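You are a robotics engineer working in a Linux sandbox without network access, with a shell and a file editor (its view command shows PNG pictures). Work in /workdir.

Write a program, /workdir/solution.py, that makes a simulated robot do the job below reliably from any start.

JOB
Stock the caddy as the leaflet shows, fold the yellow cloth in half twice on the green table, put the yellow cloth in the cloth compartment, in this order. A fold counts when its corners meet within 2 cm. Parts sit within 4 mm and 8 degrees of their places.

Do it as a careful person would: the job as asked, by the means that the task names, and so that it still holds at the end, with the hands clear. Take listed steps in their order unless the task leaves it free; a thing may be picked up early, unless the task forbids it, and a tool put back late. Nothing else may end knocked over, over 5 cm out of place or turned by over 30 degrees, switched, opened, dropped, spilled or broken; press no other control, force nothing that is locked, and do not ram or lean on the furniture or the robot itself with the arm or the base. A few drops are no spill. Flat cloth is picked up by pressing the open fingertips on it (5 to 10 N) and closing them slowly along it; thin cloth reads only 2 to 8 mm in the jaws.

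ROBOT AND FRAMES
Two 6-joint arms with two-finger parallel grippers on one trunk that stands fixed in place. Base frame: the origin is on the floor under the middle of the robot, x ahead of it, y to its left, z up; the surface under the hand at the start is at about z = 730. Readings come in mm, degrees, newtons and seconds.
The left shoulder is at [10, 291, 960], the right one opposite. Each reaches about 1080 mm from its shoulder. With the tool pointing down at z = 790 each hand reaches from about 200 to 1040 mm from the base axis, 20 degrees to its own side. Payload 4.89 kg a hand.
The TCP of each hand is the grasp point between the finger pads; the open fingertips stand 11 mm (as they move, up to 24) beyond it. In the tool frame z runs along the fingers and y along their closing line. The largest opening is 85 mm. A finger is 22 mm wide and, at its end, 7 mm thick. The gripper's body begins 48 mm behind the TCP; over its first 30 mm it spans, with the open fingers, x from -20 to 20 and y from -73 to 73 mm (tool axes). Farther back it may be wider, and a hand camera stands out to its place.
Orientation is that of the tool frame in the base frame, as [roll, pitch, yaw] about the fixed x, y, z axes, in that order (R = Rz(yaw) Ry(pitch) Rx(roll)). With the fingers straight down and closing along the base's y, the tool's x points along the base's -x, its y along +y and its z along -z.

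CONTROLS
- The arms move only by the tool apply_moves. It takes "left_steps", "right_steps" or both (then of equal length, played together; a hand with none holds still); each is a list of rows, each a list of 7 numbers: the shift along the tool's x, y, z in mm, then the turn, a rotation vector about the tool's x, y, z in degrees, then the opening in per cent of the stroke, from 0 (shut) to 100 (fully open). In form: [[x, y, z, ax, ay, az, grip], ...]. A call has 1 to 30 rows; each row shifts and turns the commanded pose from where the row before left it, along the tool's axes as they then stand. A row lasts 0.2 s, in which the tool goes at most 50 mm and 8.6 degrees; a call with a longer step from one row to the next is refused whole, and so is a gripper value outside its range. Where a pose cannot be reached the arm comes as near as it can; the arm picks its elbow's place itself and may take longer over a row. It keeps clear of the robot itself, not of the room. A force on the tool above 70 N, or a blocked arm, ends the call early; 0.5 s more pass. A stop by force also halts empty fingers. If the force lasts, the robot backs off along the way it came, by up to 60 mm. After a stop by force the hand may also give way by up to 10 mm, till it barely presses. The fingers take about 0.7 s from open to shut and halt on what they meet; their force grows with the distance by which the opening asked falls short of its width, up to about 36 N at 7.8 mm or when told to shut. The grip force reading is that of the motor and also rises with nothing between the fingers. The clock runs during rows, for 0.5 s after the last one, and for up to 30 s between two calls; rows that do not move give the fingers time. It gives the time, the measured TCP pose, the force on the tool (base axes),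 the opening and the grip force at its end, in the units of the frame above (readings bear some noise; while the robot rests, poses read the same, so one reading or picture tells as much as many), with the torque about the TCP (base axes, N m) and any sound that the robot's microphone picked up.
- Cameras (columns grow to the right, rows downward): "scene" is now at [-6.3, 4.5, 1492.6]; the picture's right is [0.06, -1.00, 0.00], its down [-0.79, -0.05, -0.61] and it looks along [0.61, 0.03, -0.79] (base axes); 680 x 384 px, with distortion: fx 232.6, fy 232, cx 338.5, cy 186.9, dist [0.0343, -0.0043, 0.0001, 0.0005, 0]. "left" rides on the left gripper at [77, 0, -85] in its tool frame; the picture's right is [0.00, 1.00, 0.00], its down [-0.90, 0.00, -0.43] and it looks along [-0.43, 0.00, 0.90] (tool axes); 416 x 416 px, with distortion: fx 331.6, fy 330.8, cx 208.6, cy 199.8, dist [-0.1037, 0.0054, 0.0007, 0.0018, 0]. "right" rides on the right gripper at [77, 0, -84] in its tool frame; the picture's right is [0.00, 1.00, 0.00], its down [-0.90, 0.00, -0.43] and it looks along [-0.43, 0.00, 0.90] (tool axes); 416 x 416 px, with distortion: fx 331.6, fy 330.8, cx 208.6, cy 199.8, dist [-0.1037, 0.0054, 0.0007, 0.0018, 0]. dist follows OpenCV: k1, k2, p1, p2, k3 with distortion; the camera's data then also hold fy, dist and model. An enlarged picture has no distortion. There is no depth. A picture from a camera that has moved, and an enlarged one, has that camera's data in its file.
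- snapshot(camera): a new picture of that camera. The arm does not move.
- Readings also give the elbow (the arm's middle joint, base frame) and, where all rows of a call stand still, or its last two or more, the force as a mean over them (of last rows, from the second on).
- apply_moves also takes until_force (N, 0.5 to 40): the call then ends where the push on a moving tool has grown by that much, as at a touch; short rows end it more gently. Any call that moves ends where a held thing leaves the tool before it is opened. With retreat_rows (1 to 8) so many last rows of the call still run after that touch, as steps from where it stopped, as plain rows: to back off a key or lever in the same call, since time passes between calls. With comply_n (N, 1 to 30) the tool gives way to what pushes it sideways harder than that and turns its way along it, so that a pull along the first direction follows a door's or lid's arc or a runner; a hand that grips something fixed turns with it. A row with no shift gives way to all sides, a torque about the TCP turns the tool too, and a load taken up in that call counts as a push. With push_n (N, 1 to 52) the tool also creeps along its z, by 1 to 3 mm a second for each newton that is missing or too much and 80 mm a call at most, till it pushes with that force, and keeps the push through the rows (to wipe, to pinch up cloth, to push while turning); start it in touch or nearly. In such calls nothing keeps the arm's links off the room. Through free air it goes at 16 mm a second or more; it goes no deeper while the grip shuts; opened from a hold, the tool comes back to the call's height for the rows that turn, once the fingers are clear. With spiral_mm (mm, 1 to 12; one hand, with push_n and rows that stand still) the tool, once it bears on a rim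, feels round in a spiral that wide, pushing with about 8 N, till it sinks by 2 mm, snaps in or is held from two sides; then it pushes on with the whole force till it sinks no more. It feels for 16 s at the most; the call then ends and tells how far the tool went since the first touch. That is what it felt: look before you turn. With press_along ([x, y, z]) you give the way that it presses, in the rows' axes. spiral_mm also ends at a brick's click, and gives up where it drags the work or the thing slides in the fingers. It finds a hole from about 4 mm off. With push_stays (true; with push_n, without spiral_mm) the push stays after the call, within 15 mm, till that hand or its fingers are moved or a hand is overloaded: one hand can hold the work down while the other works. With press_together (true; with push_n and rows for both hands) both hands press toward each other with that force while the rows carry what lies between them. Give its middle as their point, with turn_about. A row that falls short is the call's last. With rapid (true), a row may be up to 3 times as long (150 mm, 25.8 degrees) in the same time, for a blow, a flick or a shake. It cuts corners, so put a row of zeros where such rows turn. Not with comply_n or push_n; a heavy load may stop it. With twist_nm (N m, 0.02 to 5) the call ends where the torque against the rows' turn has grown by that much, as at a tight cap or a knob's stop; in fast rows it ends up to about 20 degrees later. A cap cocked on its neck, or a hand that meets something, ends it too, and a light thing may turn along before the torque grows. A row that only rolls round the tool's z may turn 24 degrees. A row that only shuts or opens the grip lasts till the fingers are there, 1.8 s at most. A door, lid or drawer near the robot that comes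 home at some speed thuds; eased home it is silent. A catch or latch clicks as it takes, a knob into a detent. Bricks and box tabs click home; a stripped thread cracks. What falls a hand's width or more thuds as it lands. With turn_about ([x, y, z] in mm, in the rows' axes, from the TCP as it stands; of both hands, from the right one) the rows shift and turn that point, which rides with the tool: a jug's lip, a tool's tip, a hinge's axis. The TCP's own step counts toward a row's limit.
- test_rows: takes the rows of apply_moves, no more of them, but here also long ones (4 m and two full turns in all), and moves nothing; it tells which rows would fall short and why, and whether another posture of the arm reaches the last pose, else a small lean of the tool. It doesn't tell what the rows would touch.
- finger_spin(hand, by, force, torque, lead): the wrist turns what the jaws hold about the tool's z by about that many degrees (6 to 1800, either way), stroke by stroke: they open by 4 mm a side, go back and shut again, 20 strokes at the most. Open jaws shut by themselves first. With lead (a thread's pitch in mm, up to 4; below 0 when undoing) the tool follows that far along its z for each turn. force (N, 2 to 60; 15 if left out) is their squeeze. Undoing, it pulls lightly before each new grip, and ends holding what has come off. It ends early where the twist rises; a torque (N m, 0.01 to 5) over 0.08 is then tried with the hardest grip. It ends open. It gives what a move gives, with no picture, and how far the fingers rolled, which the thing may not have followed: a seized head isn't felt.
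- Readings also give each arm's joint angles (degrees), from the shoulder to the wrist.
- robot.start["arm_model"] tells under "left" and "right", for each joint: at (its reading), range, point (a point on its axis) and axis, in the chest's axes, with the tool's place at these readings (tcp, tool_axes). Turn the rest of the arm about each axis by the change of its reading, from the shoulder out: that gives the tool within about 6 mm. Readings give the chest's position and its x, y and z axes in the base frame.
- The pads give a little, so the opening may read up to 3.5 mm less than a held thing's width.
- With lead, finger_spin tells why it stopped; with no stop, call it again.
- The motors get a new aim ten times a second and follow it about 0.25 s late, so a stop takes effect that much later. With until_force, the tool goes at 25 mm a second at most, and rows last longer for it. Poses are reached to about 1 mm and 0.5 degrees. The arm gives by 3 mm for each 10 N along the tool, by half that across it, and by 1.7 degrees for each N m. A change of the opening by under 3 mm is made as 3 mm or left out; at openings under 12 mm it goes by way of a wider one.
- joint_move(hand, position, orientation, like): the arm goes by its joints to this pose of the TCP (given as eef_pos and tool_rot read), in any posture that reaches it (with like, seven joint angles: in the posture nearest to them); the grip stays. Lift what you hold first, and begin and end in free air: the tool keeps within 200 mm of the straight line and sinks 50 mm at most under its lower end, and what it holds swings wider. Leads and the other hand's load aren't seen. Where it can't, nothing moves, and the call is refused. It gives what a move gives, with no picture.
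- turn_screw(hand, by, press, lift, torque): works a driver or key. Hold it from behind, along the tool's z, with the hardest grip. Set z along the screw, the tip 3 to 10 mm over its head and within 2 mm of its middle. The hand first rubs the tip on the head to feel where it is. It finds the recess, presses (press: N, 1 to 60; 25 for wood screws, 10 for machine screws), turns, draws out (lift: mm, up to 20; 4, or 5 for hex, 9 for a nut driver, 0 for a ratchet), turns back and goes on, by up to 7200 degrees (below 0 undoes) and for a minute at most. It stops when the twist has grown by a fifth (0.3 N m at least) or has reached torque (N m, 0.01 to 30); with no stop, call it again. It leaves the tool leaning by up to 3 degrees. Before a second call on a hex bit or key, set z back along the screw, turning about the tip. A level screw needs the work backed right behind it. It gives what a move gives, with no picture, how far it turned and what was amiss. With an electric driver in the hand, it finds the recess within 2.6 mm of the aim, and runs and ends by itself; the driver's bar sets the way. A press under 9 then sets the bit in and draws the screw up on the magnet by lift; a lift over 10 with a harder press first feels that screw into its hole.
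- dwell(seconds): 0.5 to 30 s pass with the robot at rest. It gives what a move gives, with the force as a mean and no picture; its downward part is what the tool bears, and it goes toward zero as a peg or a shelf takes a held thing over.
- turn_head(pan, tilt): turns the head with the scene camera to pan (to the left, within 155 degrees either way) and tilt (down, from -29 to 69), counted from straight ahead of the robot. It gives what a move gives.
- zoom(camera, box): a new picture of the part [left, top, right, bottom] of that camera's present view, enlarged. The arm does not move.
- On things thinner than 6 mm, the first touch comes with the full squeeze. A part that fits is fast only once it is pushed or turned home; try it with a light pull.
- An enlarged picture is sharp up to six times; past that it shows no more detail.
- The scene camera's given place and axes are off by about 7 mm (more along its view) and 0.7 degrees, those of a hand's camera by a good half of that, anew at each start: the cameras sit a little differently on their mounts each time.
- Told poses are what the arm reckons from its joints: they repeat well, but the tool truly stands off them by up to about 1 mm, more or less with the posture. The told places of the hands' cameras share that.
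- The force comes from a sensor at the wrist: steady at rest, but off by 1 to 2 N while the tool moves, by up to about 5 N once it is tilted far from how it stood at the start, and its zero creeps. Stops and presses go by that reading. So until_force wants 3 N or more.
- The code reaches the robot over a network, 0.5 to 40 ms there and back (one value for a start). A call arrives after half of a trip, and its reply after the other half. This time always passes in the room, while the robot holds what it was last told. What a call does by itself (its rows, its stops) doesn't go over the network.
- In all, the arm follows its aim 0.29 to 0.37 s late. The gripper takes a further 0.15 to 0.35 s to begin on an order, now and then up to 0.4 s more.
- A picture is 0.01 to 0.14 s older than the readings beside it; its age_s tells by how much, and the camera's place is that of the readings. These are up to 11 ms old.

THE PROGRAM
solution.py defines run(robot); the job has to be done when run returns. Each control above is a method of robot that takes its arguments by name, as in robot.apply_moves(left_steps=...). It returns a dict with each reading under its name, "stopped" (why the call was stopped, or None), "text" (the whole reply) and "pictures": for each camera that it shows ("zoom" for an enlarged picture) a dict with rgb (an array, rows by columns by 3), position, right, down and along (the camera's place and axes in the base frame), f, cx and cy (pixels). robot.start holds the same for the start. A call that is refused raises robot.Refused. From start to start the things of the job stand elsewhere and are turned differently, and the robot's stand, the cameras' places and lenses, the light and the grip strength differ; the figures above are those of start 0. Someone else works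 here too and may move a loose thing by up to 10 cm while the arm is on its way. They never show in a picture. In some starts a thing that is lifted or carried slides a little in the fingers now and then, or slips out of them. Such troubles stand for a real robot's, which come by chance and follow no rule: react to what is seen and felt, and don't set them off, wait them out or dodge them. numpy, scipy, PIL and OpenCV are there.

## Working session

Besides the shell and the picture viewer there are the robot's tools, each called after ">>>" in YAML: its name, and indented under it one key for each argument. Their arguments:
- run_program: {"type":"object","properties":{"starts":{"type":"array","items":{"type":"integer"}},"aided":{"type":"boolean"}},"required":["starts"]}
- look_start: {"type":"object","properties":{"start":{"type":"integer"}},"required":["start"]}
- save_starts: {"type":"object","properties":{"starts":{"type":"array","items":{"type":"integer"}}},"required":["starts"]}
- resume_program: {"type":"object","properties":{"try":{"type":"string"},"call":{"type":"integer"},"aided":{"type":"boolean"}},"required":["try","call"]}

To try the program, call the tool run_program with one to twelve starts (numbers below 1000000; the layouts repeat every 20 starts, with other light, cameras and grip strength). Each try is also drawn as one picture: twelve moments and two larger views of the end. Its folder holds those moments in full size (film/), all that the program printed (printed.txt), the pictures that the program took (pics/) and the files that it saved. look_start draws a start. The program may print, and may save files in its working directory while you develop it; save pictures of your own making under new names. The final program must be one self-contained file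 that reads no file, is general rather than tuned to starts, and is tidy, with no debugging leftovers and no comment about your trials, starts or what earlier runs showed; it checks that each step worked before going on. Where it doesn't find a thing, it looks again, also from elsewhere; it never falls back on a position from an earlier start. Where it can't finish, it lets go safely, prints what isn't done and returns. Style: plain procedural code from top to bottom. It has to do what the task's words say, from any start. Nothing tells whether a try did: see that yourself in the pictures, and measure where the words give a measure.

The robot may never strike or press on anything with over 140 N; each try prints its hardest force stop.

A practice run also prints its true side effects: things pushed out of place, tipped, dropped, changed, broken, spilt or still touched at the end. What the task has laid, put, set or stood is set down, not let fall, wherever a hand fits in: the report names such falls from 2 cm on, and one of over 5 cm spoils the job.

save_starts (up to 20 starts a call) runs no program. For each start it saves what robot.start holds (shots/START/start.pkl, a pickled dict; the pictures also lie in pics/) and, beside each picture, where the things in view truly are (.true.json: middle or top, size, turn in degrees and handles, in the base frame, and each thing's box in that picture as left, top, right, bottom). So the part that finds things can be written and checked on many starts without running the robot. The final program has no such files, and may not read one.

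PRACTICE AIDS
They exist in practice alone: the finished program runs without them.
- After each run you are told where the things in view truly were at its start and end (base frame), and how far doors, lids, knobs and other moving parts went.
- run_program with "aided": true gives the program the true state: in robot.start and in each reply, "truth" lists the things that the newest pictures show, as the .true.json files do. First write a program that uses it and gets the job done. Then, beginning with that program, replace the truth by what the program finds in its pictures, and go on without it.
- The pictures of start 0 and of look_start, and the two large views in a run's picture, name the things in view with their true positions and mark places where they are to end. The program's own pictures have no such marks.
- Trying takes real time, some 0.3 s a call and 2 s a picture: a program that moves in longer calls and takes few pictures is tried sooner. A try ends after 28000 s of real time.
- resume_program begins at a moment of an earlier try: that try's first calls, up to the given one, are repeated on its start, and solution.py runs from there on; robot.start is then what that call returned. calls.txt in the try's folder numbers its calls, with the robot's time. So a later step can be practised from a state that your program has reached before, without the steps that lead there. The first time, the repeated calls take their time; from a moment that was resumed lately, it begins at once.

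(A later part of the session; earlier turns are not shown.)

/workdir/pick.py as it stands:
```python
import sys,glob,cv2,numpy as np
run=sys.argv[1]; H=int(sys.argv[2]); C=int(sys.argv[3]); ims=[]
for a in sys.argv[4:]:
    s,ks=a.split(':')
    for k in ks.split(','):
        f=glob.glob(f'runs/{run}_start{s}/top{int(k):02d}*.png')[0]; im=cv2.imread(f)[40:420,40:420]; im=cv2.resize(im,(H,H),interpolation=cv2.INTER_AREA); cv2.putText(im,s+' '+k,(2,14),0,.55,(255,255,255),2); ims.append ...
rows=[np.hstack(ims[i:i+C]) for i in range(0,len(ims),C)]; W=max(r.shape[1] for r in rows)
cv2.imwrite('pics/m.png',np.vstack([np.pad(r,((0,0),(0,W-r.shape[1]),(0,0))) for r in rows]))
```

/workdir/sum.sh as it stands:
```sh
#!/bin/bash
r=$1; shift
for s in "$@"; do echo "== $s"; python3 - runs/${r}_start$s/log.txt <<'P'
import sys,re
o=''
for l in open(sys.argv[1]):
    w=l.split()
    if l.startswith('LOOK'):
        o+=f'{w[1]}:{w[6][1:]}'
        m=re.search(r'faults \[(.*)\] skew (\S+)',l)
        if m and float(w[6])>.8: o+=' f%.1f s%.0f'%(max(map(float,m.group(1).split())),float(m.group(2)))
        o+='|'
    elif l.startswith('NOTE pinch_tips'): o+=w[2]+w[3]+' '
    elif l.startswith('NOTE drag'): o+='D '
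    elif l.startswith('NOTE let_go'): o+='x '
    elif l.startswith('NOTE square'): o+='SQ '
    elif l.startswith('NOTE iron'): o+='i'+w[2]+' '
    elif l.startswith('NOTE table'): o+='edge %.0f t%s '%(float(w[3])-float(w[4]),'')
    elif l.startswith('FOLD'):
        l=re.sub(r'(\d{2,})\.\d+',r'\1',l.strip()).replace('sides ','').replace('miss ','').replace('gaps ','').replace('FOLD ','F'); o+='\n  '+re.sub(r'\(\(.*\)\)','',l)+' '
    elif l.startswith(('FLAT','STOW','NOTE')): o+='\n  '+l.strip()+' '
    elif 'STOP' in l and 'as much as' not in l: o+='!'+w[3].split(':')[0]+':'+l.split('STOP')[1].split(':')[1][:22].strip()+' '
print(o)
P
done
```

>>> run_program:
  starts: [40,41,42,43,44,49,51,53,55,56,58,59]
  aided: true

```text
start 40: the program ran to its end; ended at 589 s after 289 calls; force stops 0; side effects: none; picture: runs/063_start40/film.png
truly, at the start (base frame, mm): contact spray can middle [747.0, -401.0, 778.0], turned 171.0 degrees; screen cleaner middle [442.0, -277.0, 775.0], turned 162.0 degrees; dusting brush middle [653.0, -380.0, 768.0], turned -91.0 degrees; solder dispenser middle [745.0, -260.0, 761.0], turned 87.0 degrees; heat paste middle [655.0, -486.0, 749.0], turned -60.0 degrees; orange tape roll middle [615.0, -293.0, 739.0], turned 176.0 degrees; fuse pack middle [599.0, -402.0, 745.0], turned 14.0 degrees; yellow cloth middle [707.0, 153.0, 746.0], its own corners [[601.0, 190.0, 735.0], [647.0, 145.0, 733.0], [738.0, 56.0, 731.0], [735.0, 212.0, 755.0]], 32% lying open; green table top [748.0, 28.0, 730.0], turned -90.0 degrees; cloth compartment top [669.0, -140.0, 736.0], turned -90.0 degrees; grey caddy middle [603.0, -140.0, 744.0], turned -90.0 degrees; leaflet middle [944.0, -100.0, 863.0], turned -90.0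 degrees; folded blue t-shirt middle [638.0, -752.0, 759.0], turned -89.0 degrees
truly, at the end (base frame, mm): contact spray can middle [549.0, -79.0, 784.0], turned 171.0 degrees; screen cleaner middle [549.0, -140.0, 781.0], turned 162.0 degrees; dusting brush middle [549.0, -200.0, 774.0], turned -91.0 degrees; solder dispenser middle [502.0, -211.0, 767.0], turned 162.0 degrees; heat paste middle [472.0, -185.0, 755.0], turned -60.0 degrees; orange tape roll middle [486.0, -84.0, 745.0], turned 175.0 degrees; fuse pack middle [486.0, -143.0, 751.0], turned 90.0 degrees; yellow cloth middle [676.0, -137.0, 739.0], its own corners [[741.0, -62.0, 744.0], [733.0, -83.0, 737.0], [731.0, -83.0, 736.0], [734.0, -76.0, 749.0]], 28% lying open; green table top [748.0, 28.0, 730.0], turned -90.0 degrees; cloth compartment top [669.0, -140.0, 736.0], turned -90.0 degrees; red drive module middle [458.0, 670.0, 741.0], turned -90.0 degrees; green drive module middle [503.0, 670.0, 741.0], turned -90.0 degrees; blue drive module middle [548.0, 670.0, 741.0], turned -90.0 degrees; folded blue t-shirt middle [638.0, -752.0, 759.0], turned -89.0 degrees; folded blue t-shirt middle [634.0, -762.0, 739.0], turned -91.0 degrees; neck board middle [493.0, 760.0, 742.0], turned -110.0 degrees
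Done: the caddy is stocked, and the yellow cloth lies folded twice in its compartment.

start 41: the program ran to its end; ended at 534 s after 259 calls; force stops 0; side effects: none; picture: runs/063_start41/film.png
truly, at the start (base frame, mm): contact spray can middle [537.0, -349.0, 778.0], turned 21.0 degrees; screen cleaner middle [703.0, -366.0, 775.0], turned -22.0 degrees; dusting brush middle [649.0, -239.0, 768.0], turned 165.0 degrees; solder dispenser middle [774.0, -432.0, 761.0], turned 26.0 degrees; heat paste middle [706.0, -239.0, 749.0], turned 78.0 degrees; orange tape roll middle [632.0, -402.0, 739.0], turned -75.0 degrees; fuse pack middle [786.0, -234.0, 745.0], turned -59.0 degrees; yellow cloth middle [697.0, 168.0, 752.0], its own corners [[603.0, 175.0, 740.0], [665.0, 158.0, 730.0], [784.0, 118.0, 731.0], [667.0, 207.0, 732.0]], 20% lying open; green table top [798.0, 78.0, 730.0], turned -90.0 degrees; cloth compartment top [719.0, -90.0, 736.0], turned -90.0 degrees; grey caddy middle [653.0, -90.0, 744.0], turned -90.0 degrees
truly, at the end (base frame, mm): contact spray can middle [599.0, -29.0, 784.0], turned 21.0 degrees; screen cleaner middle [599.0, -90.0, 781.0], turned -22.0 degrees; dusting brush middle [598.0, -150.0, 774.0], turned 165.0 degrees; solder dispenser middle [552.0, -161.0, 767.0], turned 26.0 degrees; heat paste middle [521.0, -134.0, 755.0], turned 78.0 degrees; orange tape roll middle [536.0, -34.0, 745.0], turned -75.0 degrees; fuse pack middle [535.0, -93.0, 751.0], turned -90.0 degrees; yellow cloth middle [741.0, 186.0, 732.0], its own corners [[866.0, 316.0, 746.0], [603.0, 316.0, 731.0], [612.0, 43.0, 731.0], [852.0, 54.0, 731.0]], 94% lying open; green table top [798.0, 78.0, 730.0],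 turned -90.0 degrees; cloth compartment top [719.0, -90.0, 736.0], turned -90.0 degrees; red drive module middle [508.0, 720.0, 741.0], turned -90.0 degrees; folded blue t-shirt middle [688.0, -702.0, 759.0], turned -89.0 degrees; green drive module middle [553.0, 720.0, 741.0], turned -90.0 degrees; folded blue t-shirt middle [684.0, -712.0, 739.0], turned -91.0 degrees; blue drive module middle [598.0, 720.0, 741.0], turned -90.0 degrees
Stopped, because dev cap. Not done: the yellow cloth folded and into its compartment.

start 42: the program ran to its end; ended at 551 s after 258 calls; force stops 0; side effects: none; picture: runs/063_start42/film.png
truly, at the start (base frame, mm): contact spray can middle [638.0, -415.0, 778.0], turned 61.0 degrees; screen cleaner middle [759.0, -301.0, 775.0], turned -152.0 degrees; dusting brush middle [483.0, -220.0, 768.0], turned 94.0 degrees; solder dispenser middle [503.0, -321.0, 761.0], turned 51.0 degrees; heat paste middle [651.0, -254.0, 749.0], turned -109.0 degrees; orange tape roll middle [572.0, -276.0, 739.0], turned -106.0 degrees; fuse pack middle [518.0, -370.0, 745.0], turned 99.0 degrees; yellow cloth middle [614.0, 165.0, 753.0], its own corners [[528.0, 190.0, 737.0], [576.0, 127.0, 731.0], [685.0, 92.0, 731.0], [590.0, 226.0, 731.0]], 20% lying open; green table top [748.0, 77.0, 730.0], turned -90.0 degrees; cloth compartment top [669.0, -90.0, 736.0], turned -90.0 degrees; grey caddy middle [603.0, -90.0, 744.0], turned -90.0 degrees; folded blue t-shirt middle [638.0, -702.0, 759.0], turned -89.0 degrees; leaflet middle [940.0, -4.0, 863.0], turned -83.0 degrees; folded blue t-shirt middle [634.0, -712.0, 739.0], turned -91.0 degrees
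truly, at the end (base frame, mm): contact spray can middle [549.0, -29.0, 784.0], turned 61.0 degrees; screen cleaner middle [549.0, -89.0, 781.0], turned -152.0 degrees; dusting brush middle [549.0, -149.0, 774.0], turned 94.0 degrees; solder dispenser middle [502.0, -160.0, 767.0], turned 50.0 degrees; heat paste middle [472.0, -134.0, 755.0], turned -109.0 degrees; orange tape roll middle [486.0, -34.0, 745.0], turned -105.0 degrees; fuse pack middle [485.0, -92.0, 751.0], turned 90.0 degrees; yellow cloth middle [638.0, 183.0, 732.0], its own corners [[506.0, 47.0, 735.0], [771.0, 60.0, 747.0], [764.0, 323.0, 731.0], [499.0, 316.0, 733.0]], 97% lying open; green table top [748.0, 77.0, 730.0], turned -90.0 degrees; cloth compartment top [669.0, -90.0, 736.0], turned -90.0 degrees; folded blue t-shirt middle [638.0, -702.0, 759.0], turned -89.0 degrees; folded blue t-shirt middle [634.0, -712.0, 739.0], turned -91.0 degrees; red drive module middle [458.0, 720.0, 741.0], turned -90.0 degrees; green drive module middle [503.0, 720.0, 741.0], turned -90.0 degrees; blue drive module middle [548.0, 720.0, 741.0], turned -90.0 degrees
Stopped, because dev cap. Not done: the yellow cloth folded and into its compartment.

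start 43: the program ran to its end; ended at 537 s after 261 calls; force stops 0; side effects: none; picture: runs/063_start43/film.png
truly, at the start (base frame, mm): contact spray can middle [926.0, -363.0, 778.0], turned 41.0 degrees; screen cleaner middle [646.0, -278.0, 775.0], turned -167.0 degrees; dusting brush middle [552.0, -340.0, 768.0], turned 93.0 degrees; solder dispenser middle [641.0, -413.0, 761.0], turned 41.0 degrees; heat paste middle [857.0, -160.0, 749.0], turned 9.0 degrees; orange tape roll middle [805.0, -426.0, 739.0], turned 127.0 degrees; fuse pack middle [724.0, -302.0, 745.0], turned -2.0 degrees; yellow cloth middle [696.0, 179.0, 746.0], its own corners [[607.0, 249.0, 735.0], [641.0, 184.0, 731.0], [723.0, 81.0, 731.0], [770.0, 237.0, 736.0]], 29% lying open; green table top [798.0, 77.0, 730.0], turned -90.0 degrees; cloth compartment top [719.0, -90.0, 736.0], turned -90.0 degrees; grey caddy middle [653.0, -90.0, 744.0], turned -90.0 degrees; folded blue t-shirt middle [688.0, -702.0, 759.0], turned -89.0 degrees
truly, at the end (base frame, mm): contact spray can middle [598.0, -30.0, 784.0], turned -19.0 degrees; screen cleaner middle [599.0, -89.0, 781.0], turned -169.0 degrees; dusting brush middle [600.0, -150.0, 774.0], turned 93.0 degrees; solder dispenser middle [552.0, -161.0, 767.0], turned 41.0 degrees; heat paste middle [522.0, -135.0, 755.0], turned 9.0 degrees; orange tape roll middle [536.0, -35.0, 745.0], turned 127.0 degrees; fuse pack middle [535.0, -93.0, 751.0], turned -90.0 degrees; yellow cloth middle [696.0, 184.0, 732.0], its own corners [[563.0, 48.0, 733.0], [811.0, 50.0, 731.0], [782.0, 323.0, 732.0], [563.0, 320.0, 731.0]], 89% lying open; green table top [798.0, 77.0, 730.0], turned -90.0 degrees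; cloth compartment top [719.0, -90.0, 736.0], turned -90.0 degrees; red drive module middle [508.0, 720.0, 741.0], turned -90.0 degrees; folded blue t-shirt middle [688.0, -702.0, 759.0], turned -89.0 degrees; green drive module middle [553.0, 720.0, 741.0], turned -90.0 degrees; folded blue t-shirt middle [684.0, -712.0, 739.0], turned -91.0 degrees; blue drive module middle [598.0, 720.0, 741.0], turned -90.0 degrees
Stopped, because dev cap. Not done: the yellow cloth folded and into its compartment.

start 44: the program ran to its end; ended at 638 s after 299 calls; force stops 0; side effects: none; picture: runs/063_start44/film.png
truly, at the start (base frame, mm): contact spray can middle [622.0, -284.0, 778.0], turned 38.0 degrees; screen cleaner middle [518.0, -470.0, 775.0], turned 66.0 degrees; dusting brush middle [764.0, -387.0, 768.0], turned 63.0 degrees; solder dispenser middle [619.0, -478.0, 761.0], turned -106.0 degrees; heat paste middle [634.0, -412.0, 749.0], turned -118.0 degrees; orange tape roll middle [701.0, -469.0, 739.0], turned 102.0 degrees; fuse pack middle [860.0, -151.0, 745.0], turned -73.0 degrees; yellow cloth middle [724.0, 212.0, 750.0], its own corners [[631.0, 226.0, 732.0], [696.0, 205.0, 731.0], [835.0, 177.0, 731.0], [705.0, 236.0, 737.0]], 22% lying open; green table top [798.0, 27.0, 730.0], turned -90.0 degrees; cloth compartment top [719.0, -140.0, 736.0], turned -90.0 degrees; grey caddy middle [653.0, -140.0, 744.0], turned -90.0 degrees
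truly, at the end (base frame, mm): contact spray can middle [598.0, -82.0, 784.0], turned 38.0 degrees; screen cleaner middle [598.0, -142.0, 781.0], turned 66.0 degrees; dusting brush middle [599.0, -203.0, 774.0], turned 64.0 degrees; solder dispenser middle [552.0, -214.0, 767.0], turned -97.0 degrees; heat paste middle [522.0, -189.0, 755.0], turned -146.0 degrees; orange tape roll middle [534.0, -88.0, 745.0], turned 103.0 degrees; fuse pack middle [535.0, -146.0, 751.0], turned -90.0 degrees; yellow cloth middle [532.0, 131.0, 737.0], its own corners [[493.0, 303.0, 740.0], [645.0, 138.0, 736.0], [555.0, 105.0, 746.0], [580.0, 157.0, 733.0]], 36% lying open; green table top [798.0, 27.0, 730.0], turned -90.0 degrees; cloth compartment top [718.0, -142.0, 736.0], turned -90.0 degrees; red drive module middle [508.0, 670.0, 741.0], turned -90.0 degrees; green drive module middle [553.0, 670.0, 741.0], turned -90.0 degrees; blue drive module middle [598.0, 670.0, 741.0], turned -90.0 degrees; folded blue t-shirt middle [688.0, -752.0, 759.0], turned -89.0 degrees; folded blue t-shirt middle [684.0, -762.0, 739.0], turned -91.0 degrees; neck board middle [543.0, 760.0, 742.0], turned -110.0 degrees
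Stopped, because dev cap. Not done: the yellow cloth folded and into its compartment.

start 49: the program ran to its end; ended at 544 s after 262 calls; force stops 0; side effects: none; picture: runs/063_start49/film.png
truly, at the start (base frame, mm): contact spray can middle [797.0, -333.0, 778.0], turned -121.0 degrees; screen cleaner middle [781.0, -270.0, 775.0], turned -118.0 degrees; dusting brush middle [602.0, -290.0, 768.0], turned 37.0 degrees; solder dispenser middle [1018.0, -346.0, 761.0], turned 37.0 degrees; heat paste middle [694.0, -457.0, 749.0], turned 79.0 degrees; orange tape roll middle [695.0, -308.0, 739.0], turned -6.0 degrees; fuse pack middle [890.0, -423.0, 745.0], turned -59.0 degrees; yellow cloth middle [863.0, 163.0, 748.0], its own corners [[783.0, 219.0, 731.0], [806.0, 180.0, 731.0], [900.0, 70.0, 731.0], [879.0, 215.0, 740.0]], 25% lying open; green table top [898.0, 27.0, 730.0], turned -90.0 degrees; cloth compartment top [819.0, -140.0, 736.0], turned -90.0 degrees; grey caddy middle [753.0, -140.0, 744.0], turned -90.0 degrees
truly, at the end (base frame, mm): contact spray can middle [698.0, -79.0, 784.0], turned -121.0 degrees; screen cleaner middle [698.0, -140.0, 781.0], turned -88.0 degrees; dusting brush middle [699.0, -200.0, 774.0], turned 37.0 degrees; solder dispenser middle [652.0, -211.0, 767.0], turned 22.0 degrees; heat paste middle [621.0, -185.0, 755.0], turned 79.0 degrees; orange tape roll middle [636.0, -85.0, 745.0], turned -7.0 degrees; fuse pack middle [636.0, -143.0, 751.0], turned -90.0 degrees; yellow cloth middle [705.0, 166.0, 733.0], its own corners [[603.0, 29.0, 731.0], [833.0, 32.0, 743.0], [835.0, 303.0, 732.0], [600.0, 301.0, 736.0]], 88% lying open; green table top [898.0, 27.0, 730.0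], turned -90.0 degrees; cloth compartment top [819.0, -140.0, 736.0], turned -90.0 degrees; red drive module middle [608.0, 670.0, 741.0], turned -90.0 degrees; green drive module middle [653.0, 670.0, 741.0], turned -90.0 degrees
Stopped, because dev cap. Not done: the yellow cloth folded and into its compartment.

start 51: the program ran to its end; ended at 460 s after 232 calls; force stops 0; side effects: none; picture: runs/063_start51/film.png
truly, at the start (base frame, mm): contact spray can middle [720.0, -187.0, 778.0], turned 178.0 degrees; screen cleaner middle [635.0, -388.0, 775.0], turned -154.0 degrees; dusting brush middle [791.0, -225.0, 768.0], turned 110.0 degrees; solder dispenser middle [547.0, -234.0, 761.0], turned 74.0 degrees; heat paste middle [492.0, -269.0, 749.0], turned -49.0 degrees; orange tape roll middle [490.0, -379.0, 739.0], turned 105.0 degrees; fuse pack middle [658.0, -212.0, 745.0], turned -158.0 degrees; yellow cloth middle [625.0, 322.0, 746.0], its own corners [[528.0, 359.0, 733.0], [579.0, 323.0, 731.0], [692.0, 241.0, 731.0], [642.0, 381.0, 734.0]], 24% lying open; green table top [698.0, 127.0, 730.0], turned -90.0 degrees; cloth compartment top [619.0, -40.0, 736.0], turned -90.0 degrees; grey caddy middle [553.0, -40.0, 744.0], turned -90.0 degrees; leaflet middle [843.0, 78.0, 863.0], turned -91.0 degrees
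truly, at the end (base frame, mm): contact spray can middle [499.0, 20.0, 784.0], turned 178.0 degrees; screen cleaner middle [499.0, -40.0, 781.0], turned -154.0 degrees; dusting brush middle [498.0, -100.0, 774.0], turned 110.0 degrees; solder dispenser middle [453.0, -111.0, 767.0], turned 74.0 degrees; heat paste middle [422.0, -86.0, 755.0], turned -49.0 degrees; orange tape roll middle [436.0, 15.0, 745.0], turned 105.0 degrees; fuse pack middle [437.0, -43.0, 751.0], turned -90.0 degrees; yellow cloth middle [626.0, -32.0, 740.0], its own corners [[685.0, 32.0, 750.0], [686.0, 24.0, 759.0], [666.0, 2.0, 737.0], [685.0, 17.0, 738.0]], 26% lying open; green table top [698.0, 127.0, 730.0], turned -90.0 degrees; cloth compartment top [619.0, -40.0, 736.0], turned -90.0 degrees; folded blue t-shirt middle [588.0, -652.0, 759.0], turned -89.0 degrees; folded blue t-shirt middle [584.0, -662.0, 739.0], turned -91.0 degrees; green drive module middle [453.0, 770.0, 741.0], turned -90.0 degrees; red drive module middle [408.0, 770.0, 741.0], turned -90.0 degrees; blue drive module middle [498.0, 770.0, 741.0], turned -90.0 degrees
Done: the caddy is stocked, and the yellow cloth lies folded twice in its compartment.

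start 53: the program ran to its end; ended at 653 s after 317 calls; force stops 0; side effects: none; picture: runs/063_start53/film.png
truly, at the start (base frame, mm): contact spray can middle [788.0, -204.0, 778.0], turned -46.0 degrees; screen cleaner middle [734.0, -298.0, 775.0], turned 81.0 degrees; dusting brush middle [797.0, -120.0, 768.0], turned -13.0 degrees; solder dispenser middle [937.0, -167.0, 761.0], turned -3.0 degrees; heat paste middle [873.0, -221.0, 749.0], turned -175.0 degrees; orange tape roll middle [875.0, -129.0, 739.0], turned 7.0 degrees; fuse pack middle [593.0, -260.0, 745.0], turned -180.0 degrees; yellow cloth middle [821.0, 394.0, 751.0], its own corners [[732.0, 382.0, 735.0], [785.0, 374.0, 730.0], [914.0, 369.0, 731.0], [783.0, 452.0, 731.0]], 20% lying open; green table top [898.0, 177.0, 730.0], turned -90.0 degrees; cloth compartment top [819.0, 10.0, 736.0], turned -90.0 degrees; grey caddy middle [753.0, 10.0, 744.0], turned -90.0 degrees
truly, at the end (base frame, mm): contact spray can middle [698.0, 70.0, 784.0], turned -47.0 degrees; screen cleaner middle [699.0, 10.0, 781.0], turned 80.0 degrees; dusting brush middle [698.0, -50.0, 774.0], turned 48.0 degrees; solder dispenser middle [652.0, -61.0, 767.0], turned -8.0 degrees; heat paste middle [621.0, -35.0, 755.0], turned -174.0 degrees; orange tape roll middle [635.0, 65.0, 745.0], turned 68.0 degrees; fuse pack middle [635.0, 7.0, 751.0], turned -90.0 degrees; yellow cloth middle [741.0, 334.0, 740.0], its own corners [[826.0, 422.0, 739.0], [752.0, 210.0, 730.0], [757.0, 182.0, 740.0], [682.0, 408.0, 731.0]], 33% lying open; green table top [898.0, 177.0, 730.0], turned -90.0 degrees; cloth compartment top [819.0, 10.0, 736.0], turned -90.0 degrees
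Stopped, because dev cap. Not done: the yellow cloth folded and into its compartment.

start 55: the program ran to its end; ended at 650 s after 311 calls; force stops 4, the hardest at 70 N; side effects: none; picture: runs/063_start55/film.png
truly, at the start (base frame, mm): contact spray can middle [673.0, -204.0, 778.0], turned 60.0 degrees; screen cleaner middle [604.0, -189.0, 775.0], turned 145.0 degrees; dusting brush middle [405.0, -188.0, 768.0], turned -56.0 degrees; solder dispenser middle [427.0, -277.0, 761.0], turned 20.0 degrees; heat paste middle [698.0, -124.0, 749.0], turned -34.0 degrees; orange tape roll middle [532.0, -180.0, 739.0], turned 154.0 degrees; fuse pack middle [540.0, -272.0, 745.0], turned 11.0 degrees; yellow cloth middle [588.0, 366.0, 746.0], its own corners [[477.0, 368.0, 733.0], [540.0, 346.0, 731.0], [679.0, 301.0, 733.0], [593.0, 468.0, 734.0]], 27% lying open; green table top [698.0, 177.0, 730.0], turned -90.0 degrees; cloth compartment top [619.0, 10.0, 736.0], turned -90.0 degrees; grey caddy middle [553.0, 10.0, 744.0], turned -90.0 degrees; leaflet middle [898.0, 39.0, 863.0], turned -93.0 degrees
truly, at the end (base frame, mm): contact spray can middle [498.0, 69.0, 784.0], turned 60.0 degrees; screen cleaner middle [498.0, 9.0, 781.0], turned 148.0 degrees; dusting brush middle [497.0, -51.0, 774.0], turned -56.0 degrees; solder dispenser middle [451.0, -62.0, 767.0], turned 20.0 degrees; heat paste middle [420.0, -36.0, 755.0], turned -34.0 degrees; orange tape roll middle [434.0, 64.0, 745.0], turned 156.0 degrees; fuse pack middle [435.0, 6.0, 751.0], turned 90.0 degrees; yellow cloth middle [537.0, 350.0, 742.0], its own corners [[567.0, 345.0, 736.0], [478.0, 490.0, 740.0], [592.0, 389.0, 731.0], [571.0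, 195.0, 732.0]], 45% lying open; green table top [698.0, 177.0, 730.0], turned -90.0 degrees; cloth compartment top [618.0, 10.0, 736.0], turned -90.0 degrees; folded blue t-shirt middle [588.0, -602.0, 759.0], turned -89.0 degrees; folded blue t-shirt middle [584.0, -612.0, 739.0], turned -91.0 degrees
Stopped, because dev cap. Not done: the yellow cloth folded and into its compartment.

start 56: the program ran to its end; ended at 546 s after 272 calls; force stops 0; side effects: none; picture: runs/063_start56/film.png
truly, at the start (base frame, mm): contact spray can middle [569.0, -203.0, 778.0], turned -150.0 degrees; screen cleaner middle [559.0, -261.0, 775.0], turned -2.0 degrees; dusting brush middle [873.0, -204.0, 768.0], turned 80.0 degrees; solder dispenser middle [504.0, -191.0, 761.0], turned 170.0 degrees; heat paste middle [803.0, -336.0, 749.0], turned -118.0 degrees; orange tape roll middle [643.0, -309.0, 739.0], turned 94.0 degrees; fuse pack middle [788.0, -257.0, 745.0], turned 124.0 degrees; yellow cloth middle [742.0, 244.0, 747.0], its own corners [[661.0, 299.0, 731.0], [683.0, 232.0, 731.0], [812.0, 161.0, 731.0], [759.0, 279.0, 742.0]], 24% lying open; green table top [798.0, 127.0, 730.0], turned -90.0 degrees; cloth compartment top [719.0, -40.0, 736.0], turned -90.0 degrees; grey caddy middle [653.0, -40.0, 744.0], turned -90.0 degrees
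truly, at the end (base frame, mm): contact spray can middle [598.0, 20.0, 784.0], turned -151.0 degrees; screen cleaner middle [599.0, -39.0, 781.0], turned -54.0 degrees; dusting brush middle [599.0, -100.0, 774.0], turned 79.0 degrees; solder dispenser middle [553.0, -110.0, 767.0], turned 168.0 degrees; heat paste middle [522.0, -85.0, 755.0], turned -119.0 degrees; orange tape roll middle [537.0, 16.0, 745.0], turned 95.0 degrees; fuse pack middle [536.0, -43.0, 751.0], turned 90.0 degrees; yellow cloth middle [597.0, 260.0, 734.0], its own corners [[714.0, 392.0, 731.0], [472.0, 375.0, 733.0], [479.0, 125.0, 731.0], [721.0, 123.0, 733.0]], 85% lying open; green table top [798.0, 127.0, 730.0], turned -90.0 degrees; cloth compartment top [719.0, -40.0, 736.0], turned -90.0 degrees; folded blue t-shirt middle [688.0, -652.0, 759.0], turned -89.0 degrees; folded blue t-shirt middle [684.0, -662.0, 739.0], turned -91.0 degrees; red drive module middle [508.0, 770.0, 741.0], turned -90.0 degrees; green drive module middle [553.0, 770.0, 741.0], turned -90.0 degrees
Stopped, because dev cap. Not done: the yellow cloth folded and into its compartment.

start 58: the program ran to its end; ended at 477 s after 252 calls; force stops 0; side effects: none; picture: runs/063_start58/film.png
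truly, at the start (base frame, mm): contact spray can middle [883.0, -371.0, 778.0], turned 141.0 degrees; screen cleaner middle [734.0, -395.0, 775.0], turned -149.0 degrees; dusting brush middle [727.0, -298.0, 768.0], turned 24.0 degrees; solder dispenser middle [629.0, -224.0, 761.0], turned -72.0 degrees; heat paste middle [761.0, -181.0, 749.0], turned 87.0 degrees; orange tape roll middle [865.0, -239.0, 739.0], turned -158.0 degrees; fuse pack middle [591.0, -286.0, 745.0], turned 172.0 degrees; yellow cloth middle [878.0, 298.0, 747.0], its own corners [[764.0, 292.0, 732.0], [825.0, 266.0, 731.0], [974.0, 271.0, 731.0], [870.0, 325.0, 765.0]], 28% lying open; green table top [898.0, 127.0, 730.0], turned -90.0 degrees; cloth compartment top [819.0, -40.0, 736.0], turned -90.0 degrees; grey caddy middle [753.0, -40.0, 744.0], turned -90.0 degrees
truly, at the end (base frame, mm): contact spray can middle [699.0, 20.0, 784.0], turned 141.0 degrees; screen cleaner middle [698.0, -39.0, 781.0], turned -149.0 degrees; dusting brush middle [699.0, -100.0, 774.0], turned 24.0 degrees; solder dispenser middle [652.0, -110.0, 767.0], turned -72.0 degrees; heat paste middle [622.0, -84.0, 755.0], turned 87.0 degrees; orange tape roll middle [635.0, 16.0, 745.0], turned -159.0 degrees; fuse pack middle [636.0, -42.0, 751.0], turned 90.0 degrees; yellow cloth middle [823.0, -34.0, 739.0], its own corners [[884.0, 29.0, 743.0], [891.0, 24.0, 737.0], [890.0, 21.0, 737.0], [884.0, 20.0, 754.0]], 26% lying open; green table top [898.0, 127.0, 730.0], turned -90.0 degrees; cloth compartment top [819.0, -40.0, 736.0], turned -90.0 degrees
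Done: the caddy is stocked, and the yellow cloth lies folded twice in its compartment.

start 59: the program ran to its end; ended at 569 s after 280 calls; force stops 0; side effects: none; picture: runs/063_start59/film.png
truly, at the start (base frame, mm): contact spray can middle [553.0, -350.0, 778.0], turned 18.0 degrees; screen cleaner middle [631.0, -348.0, 775.0], turned 35.0 degrees; dusting brush middle [630.0, -272.0, 768.0], turned -142.0 degrees; solder dispenser middle [859.0, -334.0, 761.0], turned -119.0 degrees; heat paste middle [716.0, -287.0, 749.0], turned 70.0 degrees; orange tape roll middle [660.0, -469.0, 739.0], turned -155.0 degrees; fuse pack middle [796.0, -377.0, 745.0], turned 118.0 degrees; yellow cloth middle [725.0, 131.0, 748.0], its own corners [[627.0, 171.0, 738.0], [650.0, 109.0, 731.0], [761.0, 37.0, 731.0], [758.0, 181.0, 759.0]], 26% lying open; green table top [848.0, 28.0, 730.0], turned -90.0 degrees; cloth compartment top [769.0, -140.0, 736.0], turned -90.0 degrees; grey caddy middle [703.0, -140.0, 744.0], turned -90.0 degrees
truly, at the end (base frame, mm): contact spray can middle [648.0, -80.0, 784.0], turned 19.0 degrees; screen cleaner middle [649.0, -140.0, 781.0], turned 35.0 degrees; dusting brush middle [648.0, -199.0, 774.0], turned -97.0 degrees; solder dispenser middle [603.0, -211.0, 767.0], turned -119.0 degrees; heat paste middle [572.0, -185.0, 755.0], turned 70.0 degrees; orange tape roll middle [585.0, -85.0, 745.0], turned -156.0 degrees; fuse pack middle [586.0, -143.0, 751.0], turned 90.0 degrees; yellow cloth middle [767.0, 147.0, 738.0], its own corners [[808.0, 24.0, 742.0], [629.0, 202.0, 731.0], [821.0, 324.0, 732.0], [733.0, 101.0, 731.0]], 48% lying open; green table top [848.0, 28.0,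 730.0], turned -90.0 degrees; cloth compartment top [769.0, -140.0, 736.0], turned -90.0 degrees; red drive module middle [558.0, 670.0, 741.0], turned -90.0 degrees; green drive module middle [603.0, 670.0, 741.0], turned -90.0 degrees; blue drive module middle [648.0, 670.0, 741.0], turned -90.0 degrees; neck board middle [593.0, 760.0, 742.0], turned -110.0 degrees
Stopped, because dev cap. Not done: the yellow cloth folded and into its compartment.
```

```bash
cd /workdir && ./sum.sh 063 40 41 42 43 44 49 51 53 55 56 58 59
```

```text
== 40
edge -8 t 1:.32|D x 2:.52|1tt 3:.62|-1rt 4:.91 f1.9 s-11|SQ 5:.93 f1.6 s-6|i-134 i-50 i131 6:.92 f1.8 s-4|i-50 7:.92 f1.7 s-4|i-134 i-50 i132 8:.80|-1rr 9:.65|1rr 10:.99 f1.3 s2|i45 11:.99 f1.1 s5|SQ 12:.00 f0.9 s1|
  FLAT 437.5 (273 276 277 269 386 388) 0.95 13:.50|
  F1 0 True 469 [272 135 275 134] [-0.67 0.33 1.30 2.2] 0.50 (272 7 277 4 278 270) 14:.25|
  F2 8 True 496 [137 136 133 134] [1.9 2.0 -0.10 1.20] 0.25 (17 4 37 25 16 38)  i100 15:.27|
  F2 0 False 511 [146 142 137 141] [5.4 5.8 -0.04 3.2] 0.27 (21 3 23 19 21 22)  16:.27|
  F2 10 True 538 [142 145 141 140] [5.2 5.9 5.0 1.25] 0.27 (21 3 23 20 21 22)  
  STOW scoop True [357.6 166.0] 399.6 0 3.9 (23 7 15 15 27 9) 17:.27|
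  F2 3 True 582 [142 139 143 141] [6.6 5.8 1.7 5.6] 0.27 (24 2 15 16 25 14)  [66 63 5.5] [3.3 4.6] 
== 41
edge -7 t 1:.21|D x 2:.34|1tt 3:.60|-1tt 4:.78|1rr 5:.97 f1.9 s7|i-135 i-45 6:.00 f2.3 s8|7:.00 f2.3 s8|1rr 8:.91 f2.3 s-17|SQ 9:.91 f2.7 s-6|i-44 i51 10:.89 f3.3 s-5|i-46 11:.90 f2.9 s-12|i52 12:.89 f2.7 s-6|i-47 i51 13:.86 f3.8 s-21|14:.89 f3.4 s-6|1rr 15:.94 f2.1 s1|i-42 i49 16:.95 f2.1 s8|i-46 i47 
== 42
edge -6 t 1:.20|D x 2:.42|D x 3:.36|1rt 4:.34|D x 5:.41|1tt !carry_cloth:the held thing left t x 6:.29|D x x 7:.55|D x 8:.48|1tt 9:.57|-1rr 10:.84 f4.4 s-0|i-45 11:.86 f4.6 s-9|1rr 12:.98 f2.8 s6|i-43 
== 43
edge -7 t 1:.27|D x 2:.44|D x 3:.48|1tt 4:.72|-1rr 5:.87 f4.4 s15|i47 6:.92 f3.3 s19|1rr 7:.90 f2.8 s-14|SQ 8:.91 f2.3 s-7|i53 9:.92 f2.0 s-6|10:.92 f2.0 s-8|i51 i132 11:.89 f5.0 s-14|12:.91 f2.4 s-12|SQ 13:.89 f5.1 s-6|14:.90 f1.9 s-4|i52 i131 15:.87 f7.1 s-11|16:.91 f2.1 s-9|1rr 17:.90 f1.6 s-2|i-46 i49 i134 
== 44
edge -7 t 1:.22|D x 2:.46|-1tt 3:.68|1rr 4:.82 f3.4 s-12|i-136 i-45 5:.88 f2.1 s-13|6:.88 f2.4 s-13|SQ 7:.88 f2.1 s0|i-137 i-42 8:.88 f2.5 s-1|i-138 i-40 9:.88 f2.6 s-1|1rr 10:.00 f0.8 s-3|
  FLAT 426.4 (272 273 273 270 383 387) -3.0 11:.50|
  F1 0 True 460 [270 135 275 135] [0.58 -1.6 2.9 2.1] 0.50 (3 275 3 276 277 275) 12:.25|
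  F2 8 True 489 [135 138 134 139] [6.8 2.1 2.2 0.32] 0.25 (3 22 10 16 21 17)  i98 13:.25|
  F2 0 True 504 [135 137 134 140] [5.2 0.66 1.07 0.46] 0.25 (2 15 6 15 16 14)  14:.25|
  F2 10 True 532 [136 137 140 136] [3.5 5.6 1.35 3.0] 0.25 (1 27 11 18 26 18)  
  STOW scoop True [408.1 210.7] 450.1 0 3.5 (54 88 21 27 45 74) 15:.26|
  F2 3 False 576 [127 132 163 134] [1.7 -0.62 11 3.4] 0.26 (78 112 21 25 43 99)  [50 29 4.5] [-0.11 -1.5] D x 16:.37|-1tt 
== 49
edge -7 t 1:.24|D x 2:.42|-1tt 3:.61|1tt 4:.78|1rr 5:.72|-1rr 6:.87 f2.2 s7|i-48 i49 7:.92 f1.6 s4|i-134 i-49 8:.94 f1.3 s3|i44 i129 9:.99 f2.7 s3|1rr 10:.95 f4.4 s2|i-46 11:.97 f2.5 s-2|i-43 12:.99 f1.2 s-3|i139 13:.00 f2.5 s-2|-1rr 
== 51
edge -7 t 1:.22|D x 2:.27|1rt 3:.62|-1tr 4:.95 f2.2 s-7|i40 i129 5:.97 f0.9 s-3|
  FLAT 308.1 (273 270 268 274 385 382) -3.2 6:.49|
  F1 0 True 340 [269 133 274 134] [0.12 -2.0 2.0 1.34] 0.49 (9 270 6 273 278 266) 7:.25|
  F2 8 True 366 [133 135 133 139] [0.65 3.2 1.6 6.8] 0.25 (8 14 6 18 15 15)  i93 8:.25|
  F2 0 True 381 [133 135 134 139] [1.13 2.8 1.34 7.1] 0.25 (7 12 6 18 14 14)  9:.25|
  F2 10 True 410 [137 134 137 137] [8.1 1.01 2.5 3.5] 0.25 (13 29 10 22 23 24)  
  STOW scoop True [310.1 185.4] 350.1 12 4.0 (10 54 18 36 50 38) 10:.25|
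  F2 3 True 453 [134 135 139 141] [3.6 2.3 5.1 10] 0.25 (12 37 24 19 38 22)  [60 59 10] [3.7 7.4] 
== 53
edge -9 t 1:.21|D x 2:.35|-1rt 3:.40|D x 4:.45|1tt 5:.45|D x 6:.32|-1tt 7:.63|1tt 8:.92 f3.7 s35|i131 9:.96 f2.4 s18|SQ 10:.98 f2.3 s10|i-48 11:.98 f1.2 s0|i131 12:.98 f1.0 s1|
  FLAT 461.1 (271 262 269 272 380 379) 0.64 13:.49|
  F1 0 True 494 [270 136 273 131] [2.9 -0.93 1.6 -0.10] 0.49 (18 265 6 272 276 261) 14:.25|
  F2 8 True 523 [136 137 134 144] [10 0.62 1.47 10] 0.25 (20 27 6 26 23 27)  i79 15:.26|
  F2 0 False 538 [134 139 141 141] [9.4 1.40 2.1 10] 0.26 (14 27 4 26 25 27)  16:.26|
  F2 10 True 566 [146 137 137 136] [12 8.7 1.06 1.15] 0.26 (19 27 4 27 25 27)  17:.26|
  F2 10 True 583 [144 136 138 137] [13 7.5 0.61 0.82] 0.26 (20 27 4 27 27 26)  18:.26|
  F2 10 True 601 [144 136 138 137] [13 7.5 0.75 0.64] 0.26 (20 27 4 27 27 26)  19:.26|
  F2 3 False 602 [147 138 138 137] [12 8.3 1.07 1.19] 0.26 (20 27 4 27 27 26)  D x 20:.25|D x 
== 55
edge -7 t 1:.26|D x 2:.40|-1tt 3:.68|-1rt 4:.96 f4.3 s-21|i-144 !press:the force on the tool i36 i127 !press:the force on the tool !press:the force on the tool !press:the force on the tool 5:.98 f3.8 s-18|1rr 6:.97 f2.2 s-9|i52 7:.92 f3.8 s-12|8:.92 f2.7 s-7|i-41 i54 9:.95 f4.9 s-26|10:.98 f2.5 s-6|i51 11:.97 f4.1 s-22|12:.00 f1.0 s-2|
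  FLAT 447.8 (270 273 275 269 387 382) -2.4 x 13:.86 f4.8 s-23|14:.88 f2.2 s-3|
  F1 0 False 475 [274 242 274 240] [3.0 5.3 2.6 4.3] 0.88 (274 234 273 240 365 360) i-128 i53 i135 15:.97 f3.7 s-19|16:.98 f3.6 s-11|1rr 17:.01 f0.9 s-6|SQ 18:.02 f0.7 s0|
  FLAT 561.8 (275 274 275 274 387 390) 0.30 19:.51|
  F1 1 False 595 [270 146 276 137] [-0.31 11 2.1 3.3] 0.51 (276 19 274 41 273 280) x 20:.36|
  F2 9 False 620 [234 161 146 145] [10 34 -6.1 -1.27] 0.36 (88 18 195 134 88 205)  D x 
== 56
!carry:the held thing left t edge -8 t 1:.24|D x 2:.37|1rt 3:.45|4:.44|D x x 5:.40|-1tt 6:.72|1rr 7:.85 f3.0 s4|i135 8:.88 f2.1 s-8|i51 i134 9:.88 f3.2 s8|i-48 10:.87 f2.3 s-0|i-46 i51 11:.88 f2.6 s-4|i-47 i50 i131 12:.84 f3.6 s10|13:.87 f2.4 s-4|1rr 14:.74|-1rr 
== 58
edge -7 t 1:.27|D x 2:.39|-1tt 3:.57|1tt 4:.85 f7.2 s-14|i-132 5:.93 f4.5 s-9|i44 6:.97 f1.6 s-6|i-50 7:.98 f1.4 s-10|SQ 8:.00 f1.0 s-3|
  FLAT 326.0 (270 275 273 273 386 385) -3.4 9:.49|
  F1 0 True 358 [270 136 274 133] [-0.28 0.90 0.18 2.3] 0.49 (271 4 273 8 275 270) 10:.25|
  F2 8 True 385 [135 135 133 140] [6.4 0.86 0.32 0.36] 0.25 (13 4 24 16 12 23)  i98 11:.25|
  F2 0 True 400 [135 136 133 138] [4.3 2.3 0.45 1.15] 0.25 (13 4 17 12 10 17)  12:.25|
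  F2 10 True 427 [137 136 137 133] [3.0 4.5 2.7 1.11] 0.25 (22 6 33 10 26 29)  
  STOW scoop True [509.3 353.1] 550.3 6 4.0 (9 27 35 4 33 9) 13:.25|
  F2 3 True 470 [136 135 132 140] [8.4 3.0 1.29 4.6] 0.25 (10 3 18 14 12 19)  [68 63 6.8] [-1.7 4.1] 
== 59
edge -8 t 1:.26|D x 2:.38|-1tt 3:.77|1rr 4:.95 f3.2 s11|i-45 i134 5:.98 f2.4 s3|-1rr 6:.96 f2.2 s14|i45 7:.97 f2.3 s17|SQ 8:.00 f2.1 s5|i-47 9:.00 f1.1 s2|
  FLAT 364.6 (274 275 273 276 390 387) 1.9 10:.50|
  F1 0 True 397 [274 133 277 136] [-0.20 -1.8 0.72 2.9] 0.50 (6 275 5 276 280 270) 11:.25|
  F2 8 True 424 [135 135 136 140] [3.6 0.56 3.2 0.98] 0.25 (14 10 5 17 19 10)  i97 12:.25|
  F2 0 True 440 [136 135 134 139] [3.4 1.25 2.7 1.5] 0.25 (9 8 4 12 13 9)  13:.25|
  F2 10 True 466 [135 138 138 136] [3.2 4.4 1.13 4.5] 0.25 (9 16 13 33 22 27)  
  STOW scoop True [459.9 257.3] 499.9 6 3.6 (27 30 50 90 56 68) 14:.25|
  F2 3 False 509 [115 128 175 145] [3.7 -5.8 18 7.8] 0.25 (18 16 93 110 30 107)  [53 37 8.5] [1.9 3.0] D x 15:.35|1tt 
```

```bash
cd /workdir && python3 pick.py 063 260 7 41:5,6,8,9,10,13,15 43:7,8,9,11,13,15,17 56:7,8,9,10,11,12,14 49:6,7,8,9,10,12,13
```

```text
(no output)
```

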